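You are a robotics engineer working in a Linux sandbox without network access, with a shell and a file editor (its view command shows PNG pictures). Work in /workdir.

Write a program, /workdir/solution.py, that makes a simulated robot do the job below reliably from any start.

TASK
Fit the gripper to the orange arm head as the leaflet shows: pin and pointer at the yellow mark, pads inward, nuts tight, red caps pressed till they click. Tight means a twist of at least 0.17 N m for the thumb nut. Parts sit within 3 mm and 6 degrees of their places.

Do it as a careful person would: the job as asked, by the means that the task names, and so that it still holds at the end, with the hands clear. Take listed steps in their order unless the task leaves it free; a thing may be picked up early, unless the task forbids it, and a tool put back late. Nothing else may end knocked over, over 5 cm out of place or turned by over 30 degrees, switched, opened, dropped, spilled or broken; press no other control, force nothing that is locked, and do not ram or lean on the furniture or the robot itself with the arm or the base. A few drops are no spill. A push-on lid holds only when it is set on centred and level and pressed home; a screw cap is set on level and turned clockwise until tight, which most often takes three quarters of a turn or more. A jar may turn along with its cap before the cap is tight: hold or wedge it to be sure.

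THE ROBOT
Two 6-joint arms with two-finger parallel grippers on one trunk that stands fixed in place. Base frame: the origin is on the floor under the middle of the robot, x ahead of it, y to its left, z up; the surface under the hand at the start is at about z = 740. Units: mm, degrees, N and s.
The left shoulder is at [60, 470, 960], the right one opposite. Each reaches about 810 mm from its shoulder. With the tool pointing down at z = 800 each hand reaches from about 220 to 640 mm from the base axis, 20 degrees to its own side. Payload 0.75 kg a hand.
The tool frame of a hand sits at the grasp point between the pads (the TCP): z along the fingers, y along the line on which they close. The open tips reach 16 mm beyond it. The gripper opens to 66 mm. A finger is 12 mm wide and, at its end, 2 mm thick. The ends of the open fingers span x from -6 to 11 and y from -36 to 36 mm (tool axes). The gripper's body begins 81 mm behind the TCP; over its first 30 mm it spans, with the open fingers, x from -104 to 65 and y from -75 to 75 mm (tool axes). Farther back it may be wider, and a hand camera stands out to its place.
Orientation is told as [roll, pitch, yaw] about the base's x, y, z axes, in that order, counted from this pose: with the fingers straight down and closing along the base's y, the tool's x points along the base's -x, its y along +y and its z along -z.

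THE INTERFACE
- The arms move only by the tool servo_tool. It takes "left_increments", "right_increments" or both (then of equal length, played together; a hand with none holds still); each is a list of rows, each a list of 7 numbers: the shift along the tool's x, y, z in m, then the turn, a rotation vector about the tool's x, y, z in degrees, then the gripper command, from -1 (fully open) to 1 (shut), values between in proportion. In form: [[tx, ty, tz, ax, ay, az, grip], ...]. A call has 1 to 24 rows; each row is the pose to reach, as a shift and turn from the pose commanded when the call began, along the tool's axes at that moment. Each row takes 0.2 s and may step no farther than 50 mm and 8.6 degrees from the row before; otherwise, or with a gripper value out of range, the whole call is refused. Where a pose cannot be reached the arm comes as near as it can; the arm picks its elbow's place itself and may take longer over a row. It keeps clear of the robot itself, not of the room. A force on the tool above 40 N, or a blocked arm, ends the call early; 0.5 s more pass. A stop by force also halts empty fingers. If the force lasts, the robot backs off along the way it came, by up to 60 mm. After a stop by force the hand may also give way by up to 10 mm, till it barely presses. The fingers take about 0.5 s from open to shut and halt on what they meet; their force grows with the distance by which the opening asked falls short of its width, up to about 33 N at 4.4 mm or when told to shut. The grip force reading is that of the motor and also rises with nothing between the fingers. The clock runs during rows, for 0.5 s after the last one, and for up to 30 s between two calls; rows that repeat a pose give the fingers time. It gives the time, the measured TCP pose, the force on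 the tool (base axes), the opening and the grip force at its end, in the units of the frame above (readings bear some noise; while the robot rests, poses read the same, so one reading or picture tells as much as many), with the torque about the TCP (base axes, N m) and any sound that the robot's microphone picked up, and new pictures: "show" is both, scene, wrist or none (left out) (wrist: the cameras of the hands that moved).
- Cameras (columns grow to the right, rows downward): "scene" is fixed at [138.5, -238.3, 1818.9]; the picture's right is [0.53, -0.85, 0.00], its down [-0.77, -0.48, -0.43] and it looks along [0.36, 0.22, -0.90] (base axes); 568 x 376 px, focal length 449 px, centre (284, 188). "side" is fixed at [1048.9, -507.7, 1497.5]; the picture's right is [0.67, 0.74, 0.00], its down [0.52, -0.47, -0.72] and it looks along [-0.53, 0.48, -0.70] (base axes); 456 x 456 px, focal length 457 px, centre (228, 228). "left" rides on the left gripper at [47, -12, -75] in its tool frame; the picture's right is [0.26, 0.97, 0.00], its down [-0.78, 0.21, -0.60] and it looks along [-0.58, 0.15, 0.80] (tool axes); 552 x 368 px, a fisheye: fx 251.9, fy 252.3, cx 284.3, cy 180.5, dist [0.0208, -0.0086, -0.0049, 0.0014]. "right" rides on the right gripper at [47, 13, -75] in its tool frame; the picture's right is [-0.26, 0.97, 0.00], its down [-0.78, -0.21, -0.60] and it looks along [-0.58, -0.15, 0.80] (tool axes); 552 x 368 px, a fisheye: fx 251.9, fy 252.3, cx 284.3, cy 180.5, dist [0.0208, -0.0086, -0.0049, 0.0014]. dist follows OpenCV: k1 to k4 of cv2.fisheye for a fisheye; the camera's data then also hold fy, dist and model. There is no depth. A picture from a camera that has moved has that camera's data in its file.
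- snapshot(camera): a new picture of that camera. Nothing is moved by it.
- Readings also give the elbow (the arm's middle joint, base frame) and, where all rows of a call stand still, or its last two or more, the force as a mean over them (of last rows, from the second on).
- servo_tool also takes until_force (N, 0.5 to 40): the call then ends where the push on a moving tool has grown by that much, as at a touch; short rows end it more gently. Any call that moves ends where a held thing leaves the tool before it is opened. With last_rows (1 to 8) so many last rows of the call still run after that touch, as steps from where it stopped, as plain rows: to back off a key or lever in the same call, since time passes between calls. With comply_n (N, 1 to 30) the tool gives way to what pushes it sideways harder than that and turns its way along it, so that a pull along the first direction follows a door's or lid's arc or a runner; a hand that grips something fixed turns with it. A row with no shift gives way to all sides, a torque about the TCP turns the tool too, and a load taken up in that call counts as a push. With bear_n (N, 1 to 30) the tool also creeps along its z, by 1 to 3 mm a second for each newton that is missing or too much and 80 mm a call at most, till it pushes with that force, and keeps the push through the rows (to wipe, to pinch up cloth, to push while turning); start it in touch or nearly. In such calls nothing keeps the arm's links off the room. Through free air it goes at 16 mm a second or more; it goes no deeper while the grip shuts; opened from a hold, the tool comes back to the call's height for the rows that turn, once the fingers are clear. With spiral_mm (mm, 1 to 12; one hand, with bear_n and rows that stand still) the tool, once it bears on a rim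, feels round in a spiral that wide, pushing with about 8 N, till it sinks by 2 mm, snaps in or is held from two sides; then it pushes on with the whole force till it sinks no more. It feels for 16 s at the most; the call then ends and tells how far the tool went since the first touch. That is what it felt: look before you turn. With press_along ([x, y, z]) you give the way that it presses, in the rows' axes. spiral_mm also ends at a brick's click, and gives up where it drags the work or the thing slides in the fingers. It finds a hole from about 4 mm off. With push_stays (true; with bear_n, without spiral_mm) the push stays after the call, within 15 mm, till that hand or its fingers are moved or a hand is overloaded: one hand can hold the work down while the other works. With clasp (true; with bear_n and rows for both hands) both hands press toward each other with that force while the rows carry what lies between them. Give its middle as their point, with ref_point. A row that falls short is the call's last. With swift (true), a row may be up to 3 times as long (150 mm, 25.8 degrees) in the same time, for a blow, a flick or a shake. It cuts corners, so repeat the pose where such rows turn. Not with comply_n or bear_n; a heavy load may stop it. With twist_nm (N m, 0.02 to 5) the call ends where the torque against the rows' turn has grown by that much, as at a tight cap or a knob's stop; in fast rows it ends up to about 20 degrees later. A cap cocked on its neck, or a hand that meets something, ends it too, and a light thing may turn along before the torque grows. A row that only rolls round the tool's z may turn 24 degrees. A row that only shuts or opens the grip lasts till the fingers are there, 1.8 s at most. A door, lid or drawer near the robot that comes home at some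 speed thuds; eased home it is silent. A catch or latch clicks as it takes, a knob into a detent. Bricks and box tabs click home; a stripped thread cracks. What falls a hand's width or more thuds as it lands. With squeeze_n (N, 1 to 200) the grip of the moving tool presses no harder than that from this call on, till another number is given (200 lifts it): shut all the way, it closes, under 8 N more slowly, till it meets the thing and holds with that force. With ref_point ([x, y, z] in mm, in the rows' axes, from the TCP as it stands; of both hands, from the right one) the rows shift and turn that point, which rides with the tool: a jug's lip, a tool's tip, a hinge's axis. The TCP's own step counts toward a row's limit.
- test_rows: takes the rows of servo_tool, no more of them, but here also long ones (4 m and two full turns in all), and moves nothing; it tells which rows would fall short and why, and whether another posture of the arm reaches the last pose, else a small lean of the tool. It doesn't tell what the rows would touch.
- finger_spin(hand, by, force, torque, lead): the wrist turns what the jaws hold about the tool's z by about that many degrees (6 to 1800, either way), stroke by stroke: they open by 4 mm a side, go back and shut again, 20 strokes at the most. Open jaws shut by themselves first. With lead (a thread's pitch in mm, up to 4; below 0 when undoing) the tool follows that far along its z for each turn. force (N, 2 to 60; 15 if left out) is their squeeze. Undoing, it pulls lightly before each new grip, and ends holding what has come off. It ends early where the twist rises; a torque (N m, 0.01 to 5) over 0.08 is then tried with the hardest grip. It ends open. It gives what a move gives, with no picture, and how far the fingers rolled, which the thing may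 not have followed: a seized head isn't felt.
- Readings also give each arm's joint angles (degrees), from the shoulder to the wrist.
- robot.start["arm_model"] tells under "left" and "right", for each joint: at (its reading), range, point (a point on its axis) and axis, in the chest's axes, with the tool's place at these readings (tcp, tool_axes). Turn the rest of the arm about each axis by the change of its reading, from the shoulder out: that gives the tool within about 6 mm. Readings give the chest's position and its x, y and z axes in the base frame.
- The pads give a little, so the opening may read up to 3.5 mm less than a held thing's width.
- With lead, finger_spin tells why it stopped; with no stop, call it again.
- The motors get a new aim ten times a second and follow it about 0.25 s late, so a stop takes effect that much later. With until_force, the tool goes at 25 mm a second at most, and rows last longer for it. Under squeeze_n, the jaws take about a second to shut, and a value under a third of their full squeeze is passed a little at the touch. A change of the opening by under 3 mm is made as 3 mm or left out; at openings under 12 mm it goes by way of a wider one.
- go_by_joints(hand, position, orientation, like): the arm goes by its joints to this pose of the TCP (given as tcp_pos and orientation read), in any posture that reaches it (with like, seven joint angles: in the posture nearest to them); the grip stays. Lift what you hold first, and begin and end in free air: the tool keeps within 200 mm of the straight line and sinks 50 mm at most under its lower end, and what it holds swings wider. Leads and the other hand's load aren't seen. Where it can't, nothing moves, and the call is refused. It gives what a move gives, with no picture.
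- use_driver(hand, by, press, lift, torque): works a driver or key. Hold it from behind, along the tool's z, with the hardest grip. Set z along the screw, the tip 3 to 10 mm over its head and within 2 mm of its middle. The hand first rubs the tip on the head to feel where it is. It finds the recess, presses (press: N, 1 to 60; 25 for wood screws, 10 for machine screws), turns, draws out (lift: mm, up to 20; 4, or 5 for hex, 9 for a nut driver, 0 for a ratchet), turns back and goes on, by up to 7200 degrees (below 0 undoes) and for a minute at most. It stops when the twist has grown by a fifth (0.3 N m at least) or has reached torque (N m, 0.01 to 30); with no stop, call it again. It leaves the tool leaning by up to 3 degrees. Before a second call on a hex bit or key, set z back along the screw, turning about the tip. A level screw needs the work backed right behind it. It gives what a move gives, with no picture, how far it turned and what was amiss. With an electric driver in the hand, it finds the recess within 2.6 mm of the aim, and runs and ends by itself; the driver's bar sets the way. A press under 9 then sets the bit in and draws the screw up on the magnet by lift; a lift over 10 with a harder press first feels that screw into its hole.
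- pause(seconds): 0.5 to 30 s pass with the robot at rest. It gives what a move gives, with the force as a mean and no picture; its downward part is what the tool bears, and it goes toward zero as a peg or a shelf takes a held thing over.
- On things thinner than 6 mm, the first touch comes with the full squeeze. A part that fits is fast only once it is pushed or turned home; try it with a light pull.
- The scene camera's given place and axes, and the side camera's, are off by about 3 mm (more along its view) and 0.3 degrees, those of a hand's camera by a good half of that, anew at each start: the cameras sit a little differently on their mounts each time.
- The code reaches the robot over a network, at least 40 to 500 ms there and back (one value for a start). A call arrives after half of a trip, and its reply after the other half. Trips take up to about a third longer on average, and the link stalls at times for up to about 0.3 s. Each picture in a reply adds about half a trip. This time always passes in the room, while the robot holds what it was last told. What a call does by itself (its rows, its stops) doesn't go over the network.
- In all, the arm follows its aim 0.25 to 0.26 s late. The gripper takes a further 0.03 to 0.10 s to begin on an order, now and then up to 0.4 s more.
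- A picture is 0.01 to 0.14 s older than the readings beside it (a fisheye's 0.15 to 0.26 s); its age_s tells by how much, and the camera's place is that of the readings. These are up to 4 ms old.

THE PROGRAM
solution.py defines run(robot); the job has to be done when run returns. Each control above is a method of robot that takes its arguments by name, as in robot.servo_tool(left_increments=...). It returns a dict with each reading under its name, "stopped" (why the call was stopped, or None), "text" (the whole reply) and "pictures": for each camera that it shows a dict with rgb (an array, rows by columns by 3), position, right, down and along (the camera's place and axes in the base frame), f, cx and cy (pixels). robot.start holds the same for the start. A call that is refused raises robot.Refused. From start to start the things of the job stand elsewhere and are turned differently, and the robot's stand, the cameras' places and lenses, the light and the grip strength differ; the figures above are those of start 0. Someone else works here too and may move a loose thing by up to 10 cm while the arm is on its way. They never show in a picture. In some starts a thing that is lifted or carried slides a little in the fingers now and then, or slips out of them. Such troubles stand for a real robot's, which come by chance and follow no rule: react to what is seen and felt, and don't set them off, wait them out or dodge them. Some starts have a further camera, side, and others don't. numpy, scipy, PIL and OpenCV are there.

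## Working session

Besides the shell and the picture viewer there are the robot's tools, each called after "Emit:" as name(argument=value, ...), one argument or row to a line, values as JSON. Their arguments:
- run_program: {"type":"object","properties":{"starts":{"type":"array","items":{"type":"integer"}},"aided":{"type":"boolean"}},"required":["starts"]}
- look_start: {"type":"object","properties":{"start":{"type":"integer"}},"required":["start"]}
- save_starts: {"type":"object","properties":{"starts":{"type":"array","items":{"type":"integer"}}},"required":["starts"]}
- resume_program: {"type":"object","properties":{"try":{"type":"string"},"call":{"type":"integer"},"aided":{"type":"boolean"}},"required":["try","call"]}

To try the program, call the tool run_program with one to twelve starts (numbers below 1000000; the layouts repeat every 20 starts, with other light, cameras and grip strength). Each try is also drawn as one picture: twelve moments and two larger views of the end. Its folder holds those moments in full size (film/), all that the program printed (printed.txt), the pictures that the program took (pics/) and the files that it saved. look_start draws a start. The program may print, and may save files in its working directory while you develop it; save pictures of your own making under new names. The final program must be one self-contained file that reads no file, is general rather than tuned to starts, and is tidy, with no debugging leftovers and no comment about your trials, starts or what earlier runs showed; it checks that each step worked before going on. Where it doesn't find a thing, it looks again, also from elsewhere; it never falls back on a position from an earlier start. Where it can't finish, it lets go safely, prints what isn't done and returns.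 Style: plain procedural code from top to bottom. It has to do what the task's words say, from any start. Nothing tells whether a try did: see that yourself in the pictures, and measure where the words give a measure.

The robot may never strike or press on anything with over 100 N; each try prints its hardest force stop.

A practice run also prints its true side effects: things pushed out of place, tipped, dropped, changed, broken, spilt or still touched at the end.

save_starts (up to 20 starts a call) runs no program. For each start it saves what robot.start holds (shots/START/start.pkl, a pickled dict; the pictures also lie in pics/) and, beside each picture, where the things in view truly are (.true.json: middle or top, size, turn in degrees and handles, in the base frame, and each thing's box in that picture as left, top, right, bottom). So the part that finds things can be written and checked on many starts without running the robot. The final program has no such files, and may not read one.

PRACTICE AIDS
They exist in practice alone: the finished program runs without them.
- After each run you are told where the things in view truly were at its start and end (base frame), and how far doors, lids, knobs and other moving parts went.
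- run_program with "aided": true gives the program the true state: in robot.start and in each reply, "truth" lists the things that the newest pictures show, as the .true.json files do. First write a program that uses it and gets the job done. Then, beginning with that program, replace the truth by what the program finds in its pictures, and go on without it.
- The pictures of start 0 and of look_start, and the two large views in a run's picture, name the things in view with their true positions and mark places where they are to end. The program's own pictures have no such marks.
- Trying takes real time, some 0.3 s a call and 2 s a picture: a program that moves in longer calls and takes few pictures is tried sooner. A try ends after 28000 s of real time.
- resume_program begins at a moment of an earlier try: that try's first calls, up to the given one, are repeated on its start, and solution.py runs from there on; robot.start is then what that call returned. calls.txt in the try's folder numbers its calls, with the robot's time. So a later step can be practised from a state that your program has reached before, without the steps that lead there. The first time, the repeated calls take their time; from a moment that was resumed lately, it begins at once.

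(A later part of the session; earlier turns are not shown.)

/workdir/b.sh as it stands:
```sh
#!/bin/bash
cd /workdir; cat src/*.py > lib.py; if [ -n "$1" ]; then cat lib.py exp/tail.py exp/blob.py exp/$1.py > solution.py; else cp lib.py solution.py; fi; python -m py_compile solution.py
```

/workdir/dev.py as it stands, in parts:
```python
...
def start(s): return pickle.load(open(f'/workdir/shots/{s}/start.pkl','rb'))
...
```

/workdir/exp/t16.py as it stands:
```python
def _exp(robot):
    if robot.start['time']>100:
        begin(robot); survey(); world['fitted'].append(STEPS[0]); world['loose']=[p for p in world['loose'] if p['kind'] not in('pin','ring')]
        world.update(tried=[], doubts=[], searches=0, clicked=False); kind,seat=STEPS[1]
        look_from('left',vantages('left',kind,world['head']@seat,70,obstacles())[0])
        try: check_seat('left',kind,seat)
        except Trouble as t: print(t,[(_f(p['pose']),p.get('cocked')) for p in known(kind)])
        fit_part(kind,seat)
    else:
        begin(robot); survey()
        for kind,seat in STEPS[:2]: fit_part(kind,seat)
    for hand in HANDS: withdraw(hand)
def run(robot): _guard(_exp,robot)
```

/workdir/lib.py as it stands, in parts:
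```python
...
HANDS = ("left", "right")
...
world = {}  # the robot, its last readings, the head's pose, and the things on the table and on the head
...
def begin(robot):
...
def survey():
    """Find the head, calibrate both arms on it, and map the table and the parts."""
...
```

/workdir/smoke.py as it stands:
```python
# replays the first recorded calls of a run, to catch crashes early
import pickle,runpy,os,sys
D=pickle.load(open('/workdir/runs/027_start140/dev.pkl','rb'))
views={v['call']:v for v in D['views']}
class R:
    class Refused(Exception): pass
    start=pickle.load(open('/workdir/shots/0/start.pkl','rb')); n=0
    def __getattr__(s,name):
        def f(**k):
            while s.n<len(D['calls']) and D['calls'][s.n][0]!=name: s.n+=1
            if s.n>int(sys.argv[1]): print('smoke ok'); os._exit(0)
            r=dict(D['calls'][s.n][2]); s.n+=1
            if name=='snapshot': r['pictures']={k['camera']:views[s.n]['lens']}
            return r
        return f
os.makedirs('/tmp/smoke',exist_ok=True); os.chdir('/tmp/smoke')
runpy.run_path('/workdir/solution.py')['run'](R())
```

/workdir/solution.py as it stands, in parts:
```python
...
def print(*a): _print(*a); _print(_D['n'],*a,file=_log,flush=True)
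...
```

```bash
cd /workdir; tail -n +12 runs/038_start254/log.txt | cut -c1-180; echo; tail -n +14 runs/039_start256/log.txt | cut -c1-180
```

```text
0 calls 0 views 0 cpu 1 time 329.3 settle 0.0

 55 note_parts v8 ri0.80(682,218) bo0.74(513,387) ca0.65(553,-80) ca0.59(639,-177)
 55 note_parts v14 nu0.82(323,-161) wa0.79(293,-99) nu0.75(481,-154) fi0.70(496,-246) ca0.60(630,-183)
 55 note_parts v15 fi0.72(455,-96) fi0.71(496,-247) ca0.64(630,-184)
 55 note_parts v16 fi0.77(497,-248) ca0.65(545,-87) ca0.64(631,-184)
 60 note_parts v17 wa0.85(292,87) pl0.84(355,318) pi0.81(283,175)
 60 choose ==== pin <283.1 175.3 740.0 y-0.0 t0.0> left lean12 cost4.4  t118
 63 part v18 0.89 [-0.1  0.6 -0.1 -0.  -0.   0. ] 
 69 load v19 f1.00 (tight 0.90 wide 0.90) [ 0.3  1.2  0.1  0.  -0.  -0. ] w10.7 t0.3 
 72 load v20 f1.00 (tight 0.80 wide 0.86) [ 0.2 -0.  -0.1  0.   0.  -0. ] w10.7 t0.3 
 72 measure_head f0.86 [ 0.2  0.5 -0.4  0.3 -0.  -0.1]
 73 lower 17.5 () -> 17.6 xy[-0.3 -0.6]
 74 lower 12.5 (2.5,) -> 8.4 xy[-0.1 -0. ]
 74 enter True 
 75 lower -0.6 (2,) -> 0.4 xy[0.8 0.3]
 76 lower 0.4 (0,) -> 1.5 xy[ 0.1 -0.3]
 79 measure_head f0.87 [ 0.4  0.2  0.5  0.3 -0.1 -0. ]
 79 locate v21 0.68 [-0.  -0.   1.3] e [0.68 0.73 0.73 0.38] c [0.67 0.67 0.67 0.73] 
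 82 note_parts v22 ri0.88(679,211)
 82 choose ==== ring <680.0 211.7 740.1 y-0.0 t0.0> left lean30 cost5.3  t156
 86 part v23 0.92 [ 0.2  0.8  0.2  0.   0.  -0. ] 
 92 load v24 f1.00 (tight 0.86 wide 0.84) [-0.6  1.1 -1.  -0.   0.   0. ] w26.8 t0.1 
 95 load v25 f1.00 (tight 0.80 wide 0.83) [ 0.7 -0.1  1.   0.   0.  -0. ] w26.6 t0.3 
 95 measure_head f0.87 [ 0.2 -0.3 -0.3  0.4 -0.2 -0.3]
 96 lower 16.5 () -> 16.6 xy[-0.1  1.5]
 97 lower 16.1 () -> 13.2 xy[-1.6 -0.6]
 98 lower 11.5 (2.5,) -> 9.3 xy[-1.2 -0.5]
 99 lower 7.8 (4,) -> 3.9 xy[-1.2 -0.4]
 99 enter True 
 100 lower -1.0 (2,) -> 0.1 xy[-0.3  0.1]
 101 lower 0.1 (0,) -> 0.1 xy[-0.2 -0.2]
 104 measure_head f0.88 [ 0.1 -0.   0.1  0.3 -0.1 -0.1]
 104 locate v26 0.96 [ 0.  -0.  -0.5] e [0.96 0.54 0.41 0.33] c [0.84 0.82 0.67 0.49] 
106 calls 106 views 27 cpu 31 time 191.2 settle [0.5  1.12]
```

```bash
cd /workdir && export OMP_NUM_THREADS=1 && python - <<'E'
s=open('exp/t16.py').read()
s=s.replace("        begin(robot); survey(); world['fitted']","        robot.start['pictures']={h:robot.snapshot(camera=h)['pictures'][h] for h in HANDS}\n        begin(robot); survey(); world['fitted']")
open('exp/t16.py','w').write(s)
E
./b.sh t16
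```

```text
(no output)
```

Emit:
resume_program(
  try="037_start254",
  call=151,
)

```text
start 254: the program ran to its end; ended at 571 s after 124 calls; force stops 0; side effects: none; picture: runs/040_start254/film.png
truly, at the start (base frame, mm): centring ring middle [349.0, 347.0, 752.0], turned -86.0 degrees; index pin middle [381.0, 226.0, 752.0], turned -139.0 degrees; adaptor plate middle [465.0, 332.0, 746.0], turned -92.0 degrees; gripper body middle [640.0, 406.0, 774.0], turned -61.0 degrees; thick washer middle [625.0, -108.0, 744.0], turned -159.0 degrees; gripper finger middle [348.0, -247.0, 767.0], turned 123.0 degrees; thick washer middle [537.0, -234.0, 744.0], turned 24.0 degrees; gripper finger middle [481.0, -118.0, 767.0], turned 128.0 degrees; thumb nut middle [440.0, -50.0, 752.0], turned -155.0 degrees; lock cap middle [548.0, -120.0, 748.0], turned 174.0 degrees; thumb nut middle [350.0, -138.0, 752.0], turned 111.0 degrees; lock cap middle [572.0, -79.0, 748.0], turned -140.0 degrees
truly, at the end (base frame, mm): centring ring middle [490.0, 70.0, 839.0], turned 32.0 degrees; index pin middle [490.0, 35.0, 838.0], turned 146.0 degrees; adaptor plate middle [465.0, 332.0, 746.0], turned -92.0 degrees; gripper body middle [640.0, 406.0, 774.0], turned -61.0 degrees; thick washer middle [625.0, -108.0, 744.0], turned -159.0 degrees; gripper finger middle [348.0, -247.0, 767.0], turned 123.0 degrees; thick washer middle [537.0, -234.0, 744.0], turned 24.0 degrees; gripper finger middle [481.0, -118.0, 767.0], turned 128.0 degrees; thumb nut middle [440.0, -50.0, 752.0], turned -155.0 degrees; lock cap middle [548.0, -120.0, 748.0], turned 174.0 degrees; thumb nut middle [350.0, -138.0, 752.0], turned 111.0 degrees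; lock cap middle [572.0, -79.0, 748.0], turned -140.0 degrees
the ring is not down in its seat [('<484.0 68.8 834.1 y-0.3 t0.0>', True)]
Trying again: the ring cannot be fitted as it is held
calls 122 views 34 cpu 29 time 571.1 settle [0.5  1.01]
```

```bash
cd /workdir; tail -n +16 runs/040_start254/log.txt | cut -c1-180
```

```text
 54 note_parts v15 fi0.77(339,-250) nu0.74(438,-49) wa0.74(535,-235)
 54 note_parts v16 wa0.72(536,-234) ca0.62(571,-79) ca0.61(546,-120)
 60 measure_head f0.88 [ 0.3 -0.2 -0.2  0.1 -0.1 -0. ]
 60 locate v18 0.35 [-0.  -0.  -0.9] e [0.35 0.35 0.29 0.31] c [0.68 0.73 0.71 0.67] 
 63 measure_head f0.89 [ 0.  -0.4 -0.1  0.  -0.  -0. ]
 63 locate v19 0.35 [-0.  -0.  -0.8] e [0.35 0.34 0.26 0.28] c [0.71 0.73 0.7  0.65] 
 66 measure_head f0.89 [ 0.3 -0.  -0.2  0.1  0.1 -0. ]
 66 locate v20 0.31 [ 0.  -0.   4.6] e [0.31 0.28 0.32 0.29] c [0.65 0.65 0.7  0.69] 
 69 measure_head f0.92 [-0.   0.   0.3  0.1 -0.1  0. ]
 69 locate v21 0.50 [-0.   0.1  4.8] e [0.37 0.55 0.56 0.36] c [0.91 0.9  0.9  0.73] 
 70 measure_head f0.93 [ 0.1 -0.   0.4  0.  -0.1 -0. ]
 70 locate_cocked v22 0.62 <-5.2 -1.5 -6.2 y0.0 t0.0>
70 the ring is not down in its seat [('<484.0 68.8 834.1 y-0.3 t0.0>', True)]
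 70 choose ==== ring <484.0 68.8 834.1 y-0.3 t0.0> left lean12 cost4.1  t473
 73 measure_head f0.87 [ 0.4 -0.2  0.9  0.1 -0.1  0. ]
 79 load v24 f1.00 (tight 0.43 wide 0.61) [ 0.8  0.8  0.4 -0.   0.   0. ] w28.0 t0.5 
 81 load v25 f1.00 (tight 0.42 wide 0.58) [-0.   0.   0.1 -0.   0.   0. ] w28.0 t0.2 
 81 measure_head f0.81 [ 0.   0.3 -0.1  0.1 -0.   0. ]
 82 lower 16.5 () -> 18.2 xy[ 0.1 -0.3]
 83 lower 11.5 (2.5,) -> 13.5 xy[ 0.6 -0.1]
 84 lower 12.0 (4,) -> 13.2 xy[ 0.3 -0.4]
 84 enter False 
 85 lower 7.3 (0,) -> 4.9 xy[-0.7 -1.6]
 87 load v26 f1.00 (tight 0.45 wide 0.80) [ -3.2   0.    4.6   0.1 -31.4   0. ] w28.0 t31.4 
 87 measure_head f0.83 [ 0.1  0.3 -0.1  0.1 -0.1  0. ]
87 Trying again: the ring cannot be fitted as it is held
 89 load v27 f1.00 (tight 0.73 wide 0.78) [ 0.3 -0.2 -0.6 -0.   0.  -0. ] w28.0 t0.3 
 91 lower 6.0 () -> 5.7 xy[-1.  -0.7]
 92 lower -2.0 (1.5,) -> -0.1 xy[0.2 0.1]
 95 part v28 0.73 [ 5.4  7.5 -0.2  0.  -0.   0. ] 
 98 note_parts v29 nu0.78(438,-49) fi0.77(473,-122) wa0.74(534,-233) ca0.72(546,-120) ri0.68(334,71)
 98 choose ==== ring <334.4 71.1 740.0 y0.0 t0.0> left lean24 cost5.4  t523
 101 part v30 0.92 [-0.2  1.2 -0.2  0.  -0.   0. ] 
 107 load v31 f1.00 (tight 0.86 wide 0.83) [-0.5  1.2 -0.2 -0.  -0.   0. ] w26.8 t0.5 
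 110 load v32 f1.00 (tight 0.86 wide 0.83) [-0.  -0.   0.6 -0.   0.1  0. ] w26.8 t0.3 
 110 measure_head f0.84 [ 0.4  0.6  0.1  0.  -0.   0. ]
 111 lower 16.5 () -> 16.6 xy[ 0.5 -1.2]
 112 lower 16.1 () -> 16.1 xy[ 0.4 -1.1]
 113 lower 15.6 () -> 15.5 xy[ 0.1 -1.2]
 114 lower 11.5 (2.5,) -> 10.8 xy[-0.  0.]
 115 lower 9.3 (4,) -> 5.6 xy[-0.4 -0.3]
 115 enter True 
 116 lower -1.0 (2,) -> -1.4 xy[ 0.6 -0. ]
 117 lower -1.4 (0,) -> -1.2 xy[ 0.2 -0.1]
 120 measure_head f0.89 [ 0.2  0.  -0.2  0.1 -0.1 -0. ]
 120 locate v33 0.97 [ 0.   0.1 -0.8] e [0.97 0.96 0.38 0.28] c [0.83 0.83 0.63 0.53] 
122 calls 122 views 34 cpu 29 time 571.1 settle [0.5  1.01]
```

```bash
cd /workdir && export OMP_NUM_THREADS=1 && ./b.sh && timeout 500 python -u smoke.py 30 2>&1 | tail -3; wc solution.py; grep -n "open(\|pickle\|_D\b" solution.py; rm -rf src_041; cp -r src src_041
```

```text
smoke ok
 1904 13174 96788 solution.py
```

Emit:
run_program(
  starts=[260,261,262,263,264,265,266,267,293,298,274,276],
)

```text
start 260: the program ran to its end; ended at 1188 s after 609 calls; force stops 0; side effects: head nut0 on the floor; picture: runs/041_start260/film.png
truly, at the start (base frame, mm): centring ring middle [383.0, 213.0, 752.0], turned -4.0 degrees; index pin middle [349.0, 80.0, 752.0], turned 15.0 degrees; adaptor plate middle [497.0, 274.0, 746.0], turned 117.0 degrees; gripper body middle [695.0, 284.0, 774.0], turned 88.0 degrees; thick washer middle [403.0, -392.0, 744.0], turned 147.0 degrees; gripper finger middle [316.0, -68.0, 767.0], turned 42.0 degrees; thick washer middle [476.0, -186.0, 744.0], turned 58.0 degrees; gripper finger middle [657.0, -334.0, 767.0], turned 176.0 degrees; thumb nut middle [532.0, -152.0, 752.0], turned 5.0 degrees; lock cap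 middle [569.0, -275.0, 748.0], turned 131.0 degrees; thumb nut middle [484.0, -257.0, 752.0], turned -85.0 degrees; lock cap middle [461.0, -388.0, 748.0], turned -167.0 degrees
truly, at the end (base frame, mm): adaptor plate middle [490.0, 20.0, 846.0], turned -90.0 degrees; gripper body middle [490.0, 14.0, 886.0], turned -90.0 degrees; thick washer middle [490.0, 80.0, 865.0], turned -147.0 degrees; gripper finger middle [316.0, -68.0, 767.0], turned 42.0 degrees; thick washer middle [490.0, -40.0, 864.0], turned 115.0 degrees; gripper finger middle [657.0, -334.0, 767.0], turned 176.0 degrees; thumb nut middle [1007.0, -890.0, 12.0], turned 127.0 degrees; lock cap middle [569.0, -275.0, 748.0], turned 131.0 degrees; thumb nut middle [490.0, -40.0, 881.0], turned -115.0 degrees; lock cap middle [461.0, -388.0, 748.0], turned -167.0 degrees
Trying again: the left arm was stopped: stopped in row 22 (left hand): the held thing left the tool; the commanded pose is now the measured one
Trying again: the body is not between the fingers
Trying again: the right arm was stopped: stopped in row 7 (right hand): the held thing left the tool; the commanded pose is now the measured one
Not done: nut, finger, finger, cap, cap (the nut was not found)

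start 261: the program ran to its end; ended at 1503 s after 672 calls; force stops 0; side effects: none; picture: runs/041_start261/film.png
truly, at the start (base frame, mm): centring ring middle [350.0, 70.0, 752.0], turned -65.0 degrees; index pin middle [349.0, 145.0, 752.0], turned 88.0 degrees; adaptor plate middle [464.0, 229.0, 746.0], turned 165.0 degrees; gripper body middle [656.0, 268.0, 774.0], turned 23.0 degrees; thick washer middle [341.0, -36.0, 744.0], turned -48.0 degrees; gripper finger middle [597.0, -291.0, 767.0], turned 18.0 degrees; thick washer middle [594.0, -227.0, 744.0], turned -67.0 degrees; gripper finger middle [317.0, -126.0, 767.0], turned -129.0 degrees; thumb nut middle [442.0, -161.0, 752.0], turned -10.0 degrees; lock cap middle [676.0, -173.0, 748.0], turned -147.0 degrees; thumb nut middle [533.0, -182.0, 752.0], turned -175.0 degrees; lock cap middle [426.0, -227.0, 748.0], turned -124.0 degrees
truly, at the end (base frame, mm): centring ring middle [490.0, 20.0, 839.0], turned -15.0 degrees; index pin middle [490.0, -15.0, 838.0], turned -177.0 degrees; adaptor plate middle [491.0, 20.0, 846.0], turned -90.0 degrees; gripper body middle [490.0, 12.0, 886.0], turned -90.0 degrees; thick washer middle [490.0, 80.0, 864.0], turned -34.0 degrees; gripper finger middle [455.0, 20.0, 927.0], turned 90.0 degrees; thick washer middle [490.0, -40.0, 864.0], turned -47.0 degrees; gripper finger middle [525.0, 19.0, 927.0], turned -89.0 degrees; thumb nut middle [490.0, -40.0, 881.0], turned 40.0 degrees; lock cap middle [533.0, 19.0, 921.0], turned 79.0 degrees; thumb nut middle [490.0, 80.0, 881.0], turned 129.0 degrees; lock cap middle [447.0, 20.0, 921.0], turned -34.0 degrees

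start 262: the program ran to its end; ended at 1302 s after 707 calls; force stops 0; side effects: none; picture: runs/041_start262/film.png
truly, at the start (base frame, mm): centring ring middle [377.0, 360.0, 752.0], turned -46.0 degrees; index pin middle [380.0, 186.0, 752.0], turned -113.0 degrees; adaptor plate middle [524.0, 230.0, 746.0], turned -147.0 degrees; gripper body middle [730.0, 330.0, 774.0], turned 173.0 degrees; thick washer middle [325.0, 80.0, 744.0], turned 124.0 degrees; gripper finger middle [645.0, -229.0, 767.0], turned -109.0 degrees; thick washer middle [303.0, -219.0, 744.0], turned 72.0 degrees; gripper finger middle [426.0, -150.0, 767.0], turned 129.0 degrees; thumb nut middle [550.0, -155.0, 752.0], turned -77.0 degrees; lock cap middle [479.0, -116.0, 748.0], turned 111.0 degrees; thumb nut middle [344.0, -354.0, 752.0], turned -54.0 degrees; lock cap middle [606.0, -154.0, 748.0], turned -136.0 degrees
truly, at the end (base frame, mm): centring ring middle [490.0, 20.0, 839.0], turned -153.0 degrees; adaptor plate middle [490.0, 20.0, 846.0], turned -90.0 degrees; gripper body middle [490.0, 13.0, 886.0], turned -90.0 degrees; thick washer middle [490.0, -40.0, 864.0], turned 103.0 degrees; gripper finger middle [525.0, 21.0, 927.0], turned -90.0 degrees; thick washer middle [490.0, 80.0, 864.0], turned 111.0 degrees; gripper finger middle [455.0, 20.0, 927.0], turned 90.0 degrees; thumb nut middle [490.0, -40.0, 881.0], turned -65.0 degrees; lock cap middle [533.0, 20.0, 921.0], turned 32.0 degrees; thumb nut middle [490.0, 80.0, 881.0], turned 14.0 degrees; lock cap middle [447.0, 20.0, 921.0], turned -162.0 degrees
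Trying again: something is in the way of the body

start 263: the program ran to its end; ended at 1283 s after 689 calls; force stops 0; side effects: none; picture: runs/041_start263/film.png
truly, at the start (base frame, mm): centring ring middle [367.0, -91.0, 752.0], turned -111.0 degrees; index pin middle [278.0, 243.0, 752.0], turned 72.0 degrees; adaptor plate middle [367.0, 294.0, 746.0], turned 99.0 degrees; gripper body middle [555.0, 299.0, 774.0], turned 53.0 degrees; thick washer middle [289.0, 78.0, 744.0], turned 173.0 degrees; gripper finger middle [465.0, -230.0, 767.0], turned 150.0 degrees; thick washer middle [245.0, -17.0, 744.0], turned -164.0 degrees; gripper finger middle [578.0, -79.0, 767.0], turned 133.0 degrees; thumb nut middle [455.0, -90.0, 752.0], turned -89.0 degrees; lock cap middle [596.0, -151.0, 748.0], turned -133.0 degrees; thumb nut middle [328.0, -236.0, 752.0], turned -111.0 degrees; lock cap middle [533.0, -277.0, 748.0], turned 77.0 degrees
truly, at the end (base frame, mm): centring ring middle [440.0, 70.0, 839.0], turned -107.0 degrees; index pin middle [440.0, 35.0, 838.0], turned -22.0 degrees; adaptor plate middle [440.0, 70.0, 846.0], turned -90.0 degrees; gripper body middle [440.0, 63.0, 886.0], turned -90.0 degrees; thick washer middle [440.0, 10.0, 864.0], turned 157.0 degrees; gripper finger middle [474.0, 71.0, 927.0], turned -90.0 degrees; thick washer middle [441.0, 130.0, 864.0], turned -86.0 degrees; gripper finger middle [405.0, 70.0, 927.0], turned 90.0 degrees; thumb nut middle [440.0, 10.0, 881.0], turned -63.0 degrees; lock cap middle [483.0, 70.0, 921.0], turned 112.0 degrees; thumb nut middle [440.0, 130.0, 881.0], turned -61.0 degrees; lock cap middle [397.0, 70.0, 921.0], turned 31.0 degrees
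Trying again: the washer is not where it was seen
Trying again: the nut is not tight

start 264: the program ran to its end; ended at 1596 s after 739 calls; force stops 0; side effects: none; picture: runs/041_start264/film.png
truly, at the start (base frame, mm): centring ring middle [453.0, 259.0, 752.0], turned 70.0 degrees; index pin middle [411.0, 215.0, 752.0], turned 142.0 degrees; adaptor plate middle [412.0, 416.0, 746.0], turned 1.0 degrees; gripper body middle [627.0, 242.0, 774.0], turned 86.0 degrees; thick washer middle [288.0, 137.0, 744.0], turned -47.0 degrees; gripper finger middle [631.0, -359.0, 767.0], turned 101.0 degrees; thick washer middle [346.0, -79.0, 744.0], turned 104.0 degrees; gripper finger middle [482.0, -236.0, 767.0], turned -176.0 degrees; thumb nut middle [555.0, -124.0, 752.0], turned -34.0 degrees; lock cap middle [622.0, -163.0, 748.0], turned -42.0 degrees; thumb nut middle [600.0, -211.0, 752.0], turned -39.0 degrees; lock cap middle [509.0, -301.0, 748.0], turned 121.0 degrees
truly, at the end (base frame, mm): centring ring middle [490.0, 20.0, 839.0], turned -2.0 degrees; index pin middle [490.0, -15.0, 838.0], turned -149.0 degrees; adaptor plate middle [490.0, 20.0, 846.0], turned -90.0 degrees; gripper body middle [490.0, 13.0, 886.0], turned -90.0 degrees; gripper finger middle [455.0, 20.0, 927.0], turned 91.0 degrees; thick washer middle [490.0, 80.0, 864.0], turned 98.0 degrees; gripper finger middle [525.0, 20.0, 927.0], turned -87.0 degrees; thumb nut middle [490.0, 80.0, 881.0], turned -91.0 degrees; lock cap middle [533.0, 21.0, 921.0], turned -177.0 degrees; thumb nut middle [490.0, -40.0, 881.0], turned -12.0 degrees; lock cap middle [447.0, 20.0, 922.0], turned 46.0 degrees
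Trying again: the washer is not where it was seen
Trying again: the finger is not between the fingers

start 265: the program ran to its end; ended at 1288 s after 702 calls; force stops 0; side effects: none; picture: runs/041_start265/film.png
truly, at the start (base frame, mm): centring ring middle [315.0, 367.0, 752.0], turned 114.0 degrees; index pin middle [257.0, 107.0, 752.0], turned 90.0 degrees; adaptor plate middle [485.0, 360.0, 746.0], turned -78.0 degrees; gripper body middle [696.0, 226.0, 774.0], turned 107.0 degrees; thick washer middle [295.0, -47.0, 744.0], turned -173.0 degrees; gripper finger middle [413.0, -146.0, 767.0], turned -11.0 degrees; thick washer middle [342.0, -161.0, 744.0], turned -170.0 degrees; gripper finger middle [281.0, -107.0, 767.0], turned 148.0 degrees; thumb nut middle [292.0, 52.0, 752.0], turned 19.0 degrees; lock cap middle [493.0, -87.0, 748.0], turned -23.0 degrees; thumb nut middle [383.0, -234.0, 752.0], turned -101.0 degrees; lock cap middle [482.0, -149.0, 748.0], turned 173.0 degrees
truly, at the end (base frame, mm): centring ring middle [440.0, 70.0, 839.0], turned 89.0 degrees; adaptor plate middle [440.0, 70.0, 846.0], turned -90.0 degrees; gripper body middle [441.0, 63.0, 886.0], turned -90.0 degrees; thick washer middle [440.0, 10.0, 864.0], turned -158.0 degrees; gripper finger middle [476.0, 70.0, 927.0], turned -90.0 degrees; thick washer middle [440.0, 130.0, 864.0], turned -125.0 degrees; gripper finger middle [406.0, 70.0, 927.0], turned 90.0 degrees; thumb nut middle [440.0, 10.0, 881.0], turned -24.0 degrees; lock cap middle [484.0, 70.0, 921.0], turned -158.0 degrees; thumb nut middle [440.0, 130.0, 881.0], turned -49.0 degrees; lock cap middle [398.0, 70.0, 921.0], turned -147.0 degrees

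start 266: the program ran to its end; ended at 1388 s after 700 calls; force stops 0; side effects: none; picture: runs/041_start266/film.png
truly, at the start (base frame, mm): centring ring middle [307.0, -6.0, 752.0], turned 117.0 degrees; index pin middle [335.0, 66.0, 752.0], turned 174.0 degrees; adaptor plate middle [454.0, 277.0, 746.0], turned 98.0 degrees; gripper body middle [640.0, 255.0, 774.0], turned 21.0 degrees; thick washer middle [682.0, -215.0, 744.0], turned 24.0 degrees; gripper finger middle [580.0, -145.0, 767.0], turned 49.0 degrees; thick washer middle [532.0, -239.0, 744.0], turned 128.0 degrees; gripper finger middle [327.0, -333.0, 767.0], turned 72.0 degrees; thumb nut middle [454.0, -136.0, 752.0], turned -119.0 degrees; lock cap middle [501.0, -144.0, 748.0], turned 8.0 degrees; thumb nut middle [344.0, -108.0, 752.0], turned 113.0 degrees; lock cap middle [680.0, -153.0, 748.0], turned 88.0 degrees; rest pad middle [330.0, -1080.0, 1005.0], turned 90.0 degrees; rest pad middle [400.0, -1080.0, 1005.0], turned 90.0 degrees; pin stand middle [400.0, -1080.0, 972.0], turned 90.0 degrees
truly, at the end (base frame, mm): centring ring middle [490.0, 20.0, 839.0], turned 112.0 degrees; index pin middle [490.0, -15.0, 838.0], turned -127.0 degrees; adaptor plate middle [490.0, 20.0, 846.0], turned -90.0 degrees; gripper body middle [490.0, 13.0, 886.0], turned -90.0 degrees; thick washer middle [490.0, 80.0, 864.0], turned 23.0 degrees; gripper finger middle [455.0, 20.0, 927.0], turned 90.0 degrees; thick washer middle [490.0, -40.0, 864.0], turned 112.0 degrees; gripper finger middle [524.0, 20.0, 927.0], turned -89.0 degrees; thumb nut middle [490.0, 80.0, 881.0], turned -76.0 degrees; lock cap middle [533.0, 20.0, 921.0], turned -72.0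 degrees; thumb nut middle [490.0, -40.0, 881.0], turned 53.0 degrees; lock cap middle [447.0, 20.0, 921.0], turned 95.0 degrees

start 267: the program ran to its end; ended at 1508 s after 707 calls; force stops 0; side effects: none; picture: runs/041_start267/film.png
truly, at the start (base frame, mm): centring ring middle [329.0, 116.0, 752.0], turned -101.0 degrees; index pin middle [329.0, 250.0, 752.0], turned -56.0 degrees; adaptor plate middle [420.0, 207.0, 746.0], turned -86.0 degrees; gripper body middle [571.0, 252.0, 774.0], turned -63.0 degrees; thick washer middle [570.0, -177.0, 744.0], turned 66.0 degrees; gripper finger middle [348.0, -308.0, 767.0], turned -2.0 degrees; thick washer middle [388.0, -395.0, 744.0], turned -7.0 degrees; gripper finger middle [407.0, -178.0, 767.0], turned -100.0 degrees; thumb nut middle [472.0, -227.0, 752.0], turned 55.0 degrees; lock cap middle [519.0, -213.0, 748.0], turned -10.0 degrees; thumb nut middle [473.0, -447.0, 752.0], turned -179.0 degrees; lock cap middle [573.0, -346.0, 748.0], turned -166.0 degrees
truly, at the end (base frame, mm): centring ring middle [490.0, -30.0, 839.0], turned 142.0 degrees; index pin middle [490.0, -65.0, 838.0], turned 173.0 degrees; adaptor plate middle [490.0, -30.0, 846.0], turned -90.0 degrees; gripper body middle [490.0, -37.0, 886.0], turned -90.0 degrees; thick washer middle [490.0, -90.0, 864.0], turned 89.0 degrees; gripper finger middle [525.0, -30.0, 927.0], turned -92.0 degrees; thick washer middle [490.0, 30.0, 864.0], turned 58.0 degrees; gripper finger middle [455.0, -31.0, 927.0], turned 90.0 degrees; thumb nut middle [490.0, 30.0, 881.0], turned -34.0 degrees; lock cap middle [533.0, -30.0, 921.0], turned 123.0 degrees; thumb nut middle [490.0, -90.0, 881.0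], turned 154.0 degrees; lock cap middle [447.0, -30.0, 921.0], turned -138.0 degrees
Trying again: the ring is not where it was seen

start 293: the program ran to its end; ended at 1478 s after 822 calls; force stops 0; side effects: none; picture: runs/041_start293/film.png
truly, at the start (base frame, mm): centring ring middle [394.0, -70.0, 752.0], turned -128.0 degrees; index pin middle [349.0, 59.0, 752.0], turned -78.0 degrees; adaptor plate middle [442.0, 193.0, 746.0], turned 97.0 degrees; gripper body middle [632.0, 242.0, 774.0], turned 31.0 degrees; thick washer middle [717.0, -223.0, 744.0], turned 172.0 degrees; gripper finger middle [373.0, -320.0, 767.0], turned -33.0 degrees; thick washer middle [415.0, -204.0, 744.0], turned -172.0 degrees; gripper finger middle [564.0, -197.0, 767.0], turned -141.0 degrees; thumb nut middle [469.0, -200.0, 752.0], turned 77.0 degrees; lock cap middle [549.0, -253.0, 748.0], turned 2.0 degrees; thumb nut middle [526.0, -316.0, 752.0], turned 126.0 degrees; lock cap middle [692.0, -283.0, 748.0], turned 37.0 degrees
truly, at the end (base frame, mm): centring ring middle [540.0, -30.0, 839.0], turned -84.0 degrees; adaptor plate middle [540.0, -30.0, 846.0], turned -90.0 degrees; gripper body middle [540.0, -37.0, 886.0], turned -90.0 degrees; thick washer middle [540.0, 30.0, 864.0], turned -44.0 degrees; gripper finger middle [574.0, -30.0, 927.0], turned -92.0 degrees; thick washer middle [540.0, -90.0, 864.0], turned -108.0 degrees; gripper finger middle [505.0, -30.0, 927.0], turned 91.0 degrees; thumb nut middle [540.0, 30.0, 881.0], turned -12.0 degrees; lock cap middle [583.0, -30.0, 921.0], turned 83.0 degrees; thumb nut middle [540.0, -90.0, 881.0], turned 103.0 degrees; lock cap middle [497.0, -30.0, 921.0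], turned 45.0 degrees
Trying again: the body is not where it was seen
Trying again: the fingers did not get round the washer

start 298: the program ran to its end; ended at 1415 s after 815 calls; force stops 0; side effects: none; picture: runs/041_start298/film.png
truly, at the start (base frame, mm): centring ring middle [399.0, -36.0, 752.0], turned 119.0 degrees; index pin middle [366.0, 91.0, 752.0], turned -111.0 degrees; adaptor plate middle [453.0, 246.0, 746.0], turned 127.0 degrees; gripper body middle [651.0, 137.0, 774.0], turned 19.0 degrees; thick washer middle [425.0, -310.0, 744.0], turned -38.0 degrees; gripper finger middle [682.0, -397.0, 767.0], turned 8.0 degrees; thick washer middle [594.0, -286.0, 744.0], turned -147.0 degrees; gripper finger middle [395.0, -254.0, 767.0], turned 76.0 degrees; thumb nut middle [472.0, -200.0, 752.0], turned -130.0 degrees; lock cap middle [534.0, -324.0, 748.0], turned -127.0 degrees; thumb nut middle [618.0, -358.0, 752.0], turned -54.0 degrees; lock cap middle [556.0, -474.0, 748.0], turned 12.0 degrees
truly, at the end (base frame, mm): centring ring middle [540.0, -80.0, 839.0], turned 117.0 degrees; index pin middle [540.0, -115.0, 838.0], turned -81.0 degrees; adaptor plate middle [540.0, -80.0, 846.0], turned -90.0 degrees; gripper body middle [540.0, -87.0, 886.0], turned -90.0 degrees; thick washer middle [540.0, -20.0, 864.0], turned -178.0 degrees; gripper finger middle [505.0, -80.0, 927.0], turned 90.0 degrees; thick washer middle [540.0, -140.0, 864.0], turned -132.0 degrees; gripper finger middle [575.0, -80.0, 927.0], turned -91.0 degrees; thumb nut middle [540.0, -20.0, 881.0], turned 173.0 degrees; lock cap middle [497.0, -80.0, 921.0], turned -176.0 degrees; thumb nut middle [540.0, -140.0,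 881.0], turned -30.0 degrees; lock cap middle [583.0, -80.0, 921.0], turned 122.0 degrees
Trying again: the body is not between the fingers
Trying again: the body is not between the fingers

start 274: the program ran to its end; ended at 1338 s after 726 calls; force stops 0; side effects: none; picture: runs/041_start274/film.png
truly, at the start (base frame, mm): centring ring middle [349.0, 347.0, 752.0], turned -86.0 degrees; index pin middle [381.0, 226.0, 752.0], turned -139.0 degrees; adaptor plate middle [465.0, 332.0, 746.0], turned -92.0 degrees; gripper body middle [640.0, 406.0, 774.0], turned -61.0 degrees; thick washer middle [625.0, -108.0, 744.0], turned -159.0 degrees; gripper finger middle [348.0, -247.0, 767.0], turned 123.0 degrees; thick washer middle [537.0, -234.0, 744.0], turned 24.0 degrees; gripper finger middle [481.0, -118.0, 767.0], turned 128.0 degrees; thumb nut middle [440.0, -50.0, 752.0], turned -155.0 degrees; lock cap middle [548.0, -120.0, 748.0], turned 174.0 degrees; thumb nut middle [350.0, -138.0, 752.0], turned 111.0 degrees; lock cap middle [572.0, -79.0, 748.0], turned -140.0 degrees
truly, at the end (base frame, mm): index pin middle [490.0, 35.0, 838.0], turned 145.0 degrees; adaptor plate middle [490.0, 70.0, 846.0], turned -90.0 degrees; gripper body middle [490.0, 63.0, 886.0], turned -90.0 degrees; thick washer middle [490.0, 10.0, 864.0], turned -145.0 degrees; gripper finger middle [525.0, 69.0, 927.0], turned -90.0 degrees; thick washer middle [490.0, 130.0, 864.0], turned 83.0 degrees; gripper finger middle [455.0, 70.0, 927.0], turned 91.0 degrees; thumb nut middle [490.0, 130.0, 881.0], turned -151.0 degrees; lock cap middle [447.0, 70.0, 921.0], turned 80.0 degrees; thumb nut middle [490.0, 10.0, 881.0], turned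 120.0 degrees; lock cap middle [533.0, 70.0, 921.0], turned 106.0 degrees
Trying again: the cap is not where it was seen

start 276: the program ran to its end; ended at 1397 s after 633 calls; force stops 0; side effects: none; picture: runs/041_start276/film.png
truly, at the start (base frame, mm): centring ring middle [674.0, 218.0, 752.0], turned -167.0 degrees; index pin middle [278.0, 178.0, 752.0], turned -143.0 degrees; adaptor plate middle [350.0, 321.0, 746.0], turned 75.0 degrees; gripper body middle [508.0, 379.0, 774.0], turned -72.0 degrees; thick washer middle [293.0, -97.0, 744.0], turned -150.0 degrees; gripper finger middle [454.0, -100.0, 767.0], turned -9.0 degrees; thick washer middle [289.0, 89.0, 744.0], turned -144.0 degrees; gripper finger middle [490.0, -246.0, 767.0], turned -68.0 degrees; thumb nut middle [482.0, -150.0, 752.0], turned 1.0 degrees; lock cap middle [545.0, -81.0, 748.0], turned 135.0 degrees; thumb nut middle [323.0, -159.0, 752.0], turned 132.0 degrees; lock cap middle [632.0, -178.0, 748.0], turned -102.0 degrees
truly, at the end (base frame, mm): centring ring middle [440.0, 70.0, 839.0], turned 147.0 degrees; index pin middle [440.0, 35.0, 838.0], turned -66.0 degrees; adaptor plate middle [440.0, 71.0, 846.0], turned -90.0 degrees; gripper body middle [440.0, 63.0, 886.0], turned -90.0 degrees; thick washer middle [440.0, 130.0, 864.0], turned -126.0 degrees; gripper finger middle [405.0, 70.0, 927.0], turned 90.0 degrees; thick washer middle [440.0, 10.0, 864.0], turned -160.0 degrees; gripper finger middle [475.0, 71.0, 927.0], turned -90.0 degrees; thumb nut middle [440.0, 130.0, 881.0], turned 99.0 degrees; lock cap middle [483.0, 70.0, 921.0], turned 16.0 degrees; thumb nut middle [440.0, 10.0, 881.0], turned -153.0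 degrees; lock cap middle [397.0, 70.0, 921.0], turned -121.0 degrees
```

```bash
cd /workdir; cmp solution.py runs/041_start276/solution.py && echo same; python - <<'E'
import cv2,numpy as np
ims=[]
for s in (261,262,263,264,265,266,267,293,298,274,276):
    import glob
    fs=sorted(glob.glob(f'/workdir/runs/041_start{s}/pics/*.png'),key=lambda f:int(f.split('/')[-1].split('_')[0]))
    im=cv2.imread(fs[-1])[:368,:552][::-1,::-1].copy(); cv2.putText(im,f'{s} '+fs[-1].split('/')[-1],(5,20),0,0.6,(0,0,255),2); ims.append(im)
while len(ims)%3: ims.append(0*ims[0])
cv2.imwrite('/workdir/view/a.png',np.vstack([np.hstack(ims[i:i+3]) for i in range(0,len(ims),3)]))
E
```

```text
same
```

View /workdir/view/a.png

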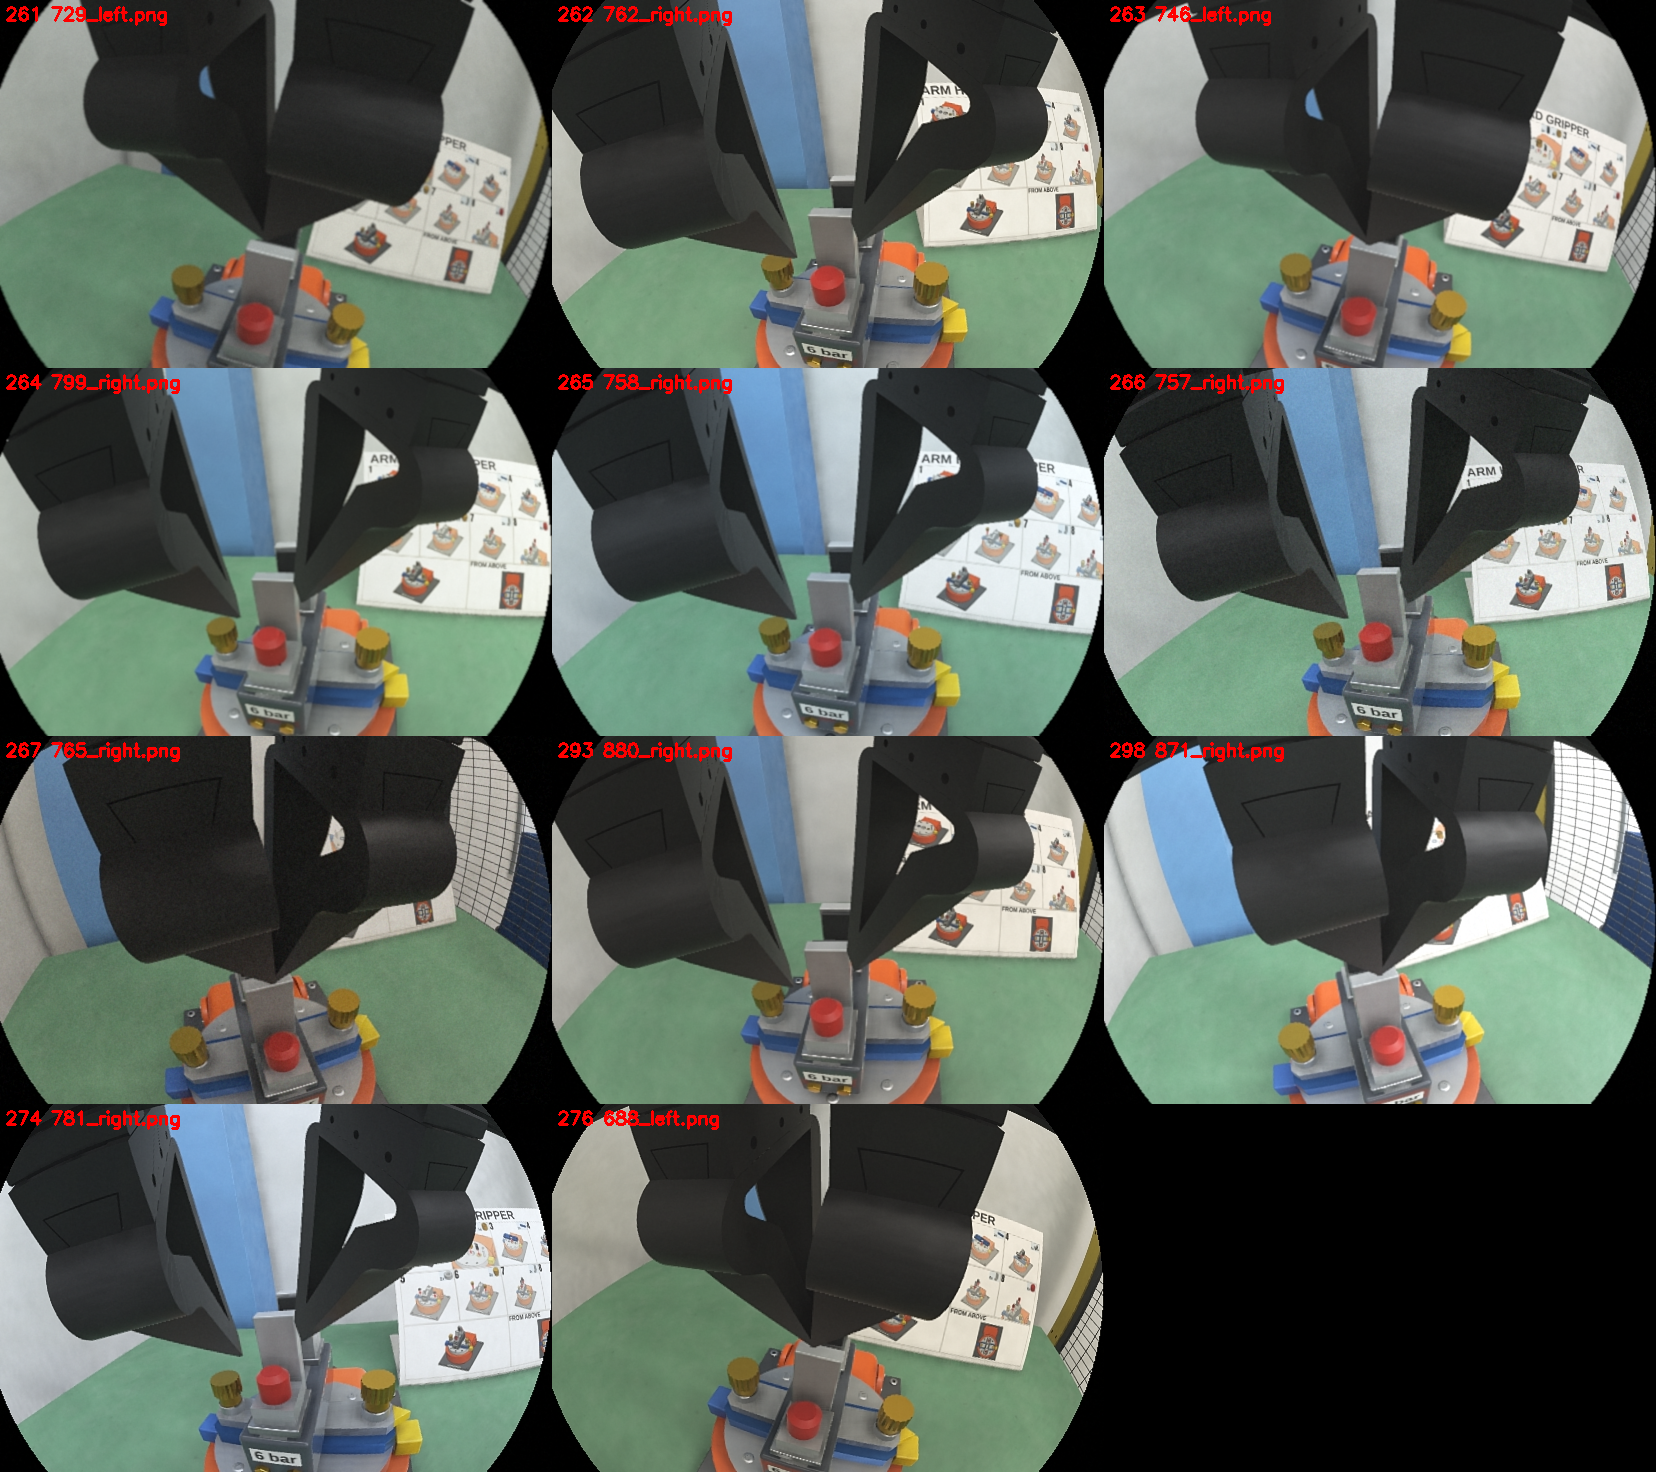

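View /workdir/runs/041_start260/film.png

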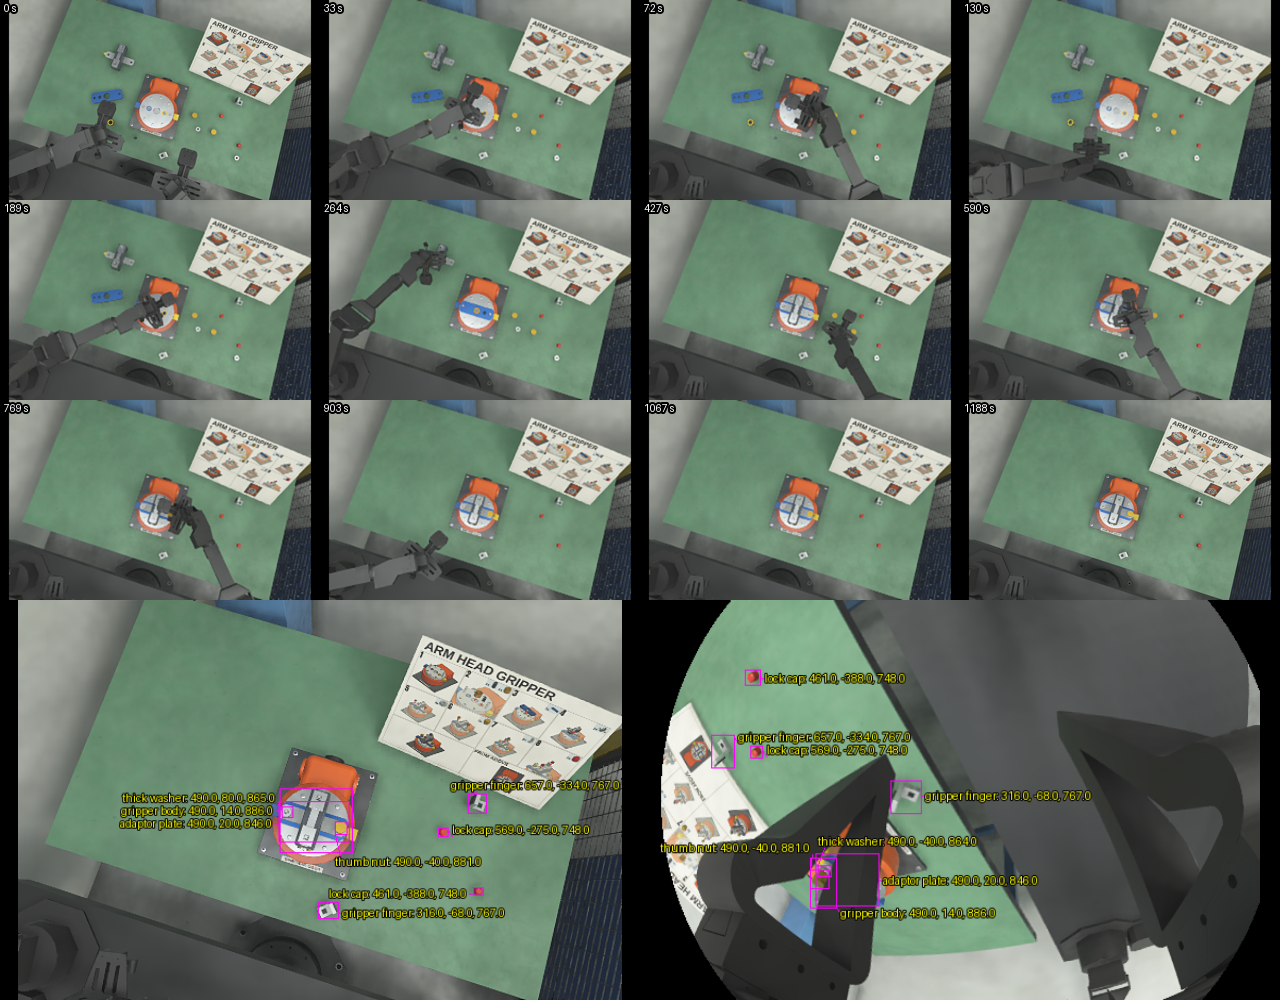

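```bash
cd /workdir && export OMP_NUM_THREADS=1 && cat > z26.py <<'E'
import cv2,glob,numpy as np
def pics(s): return sorted(glob.glob(f'/workdir/runs/041_start{s}/pics/*.png'),key=lambda f:int(f.split('/')[-1].split('_')[0]))
ims=[]
for s,a,b in ((262,34,46),(298,38,50)):
    for f in pics(s)[a:b]:
        im=cv2.resize(cv2.imread(f)[:368,:552][::-1,::-1],(414,276)); cv2.putText(im,f'{s} '+f.split('/')[-1],(5,20),0,0.6,(0,0,255),2); ims.append(im)
cv2.imwrite('/workdir/view/a.png',np.vstack([np.hstack(ims[i:i+4]) for i in range(0,len(ims),4)]))
E
python z26.py; for s in 260 261 262 263 264 265 266 267 293 298 274 276; do echo "$s: $(grep -c . runs/041_start$s/printed.txt) lines, not done: $(grep -c 'Not done\|not at its rest' runs/041_start$s/printed.txt)"; done; grep -n "#" solution.py | grep -i "start\|trial\|run \|debug\|todo"; python - <<'E'
import ast,re
src=open('/workdir/solution.py').read(); t=ast.parse(src)
names=[n.name for n in t.body if isinstance(n,(ast.FunctionDef,ast.ClassDef))]+[x.id for n in t.body if isinstance(n,ast.Assign) for tg in n.targets for x in ast.walk(tg) if isinstance(x,ast.Name)]
print('unused:',[n for n in names if len(re.findall(r'\b'+n+r'\b',src))<2], 'prints:',len(re.findall(r'\bprint\(',src)))
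E
```

```text
260: 4 lines, not done: 1
261: 0 lines, not done: 0
262: 1 lines, not done: 0
263: 2 lines, not done: 0
264: 2 lines, not done: 0
265: 0 lines, not done: 0
266: 0 lines, not done: 0
267: 1 lines, not done: 0
293: 2 lines, not done: 0
298: 2 lines, not done: 0
274: 1 lines, not done: 0
276: 0 lines, not done: 0
unused: ['tilt_of', 'run'] prints: 4
```

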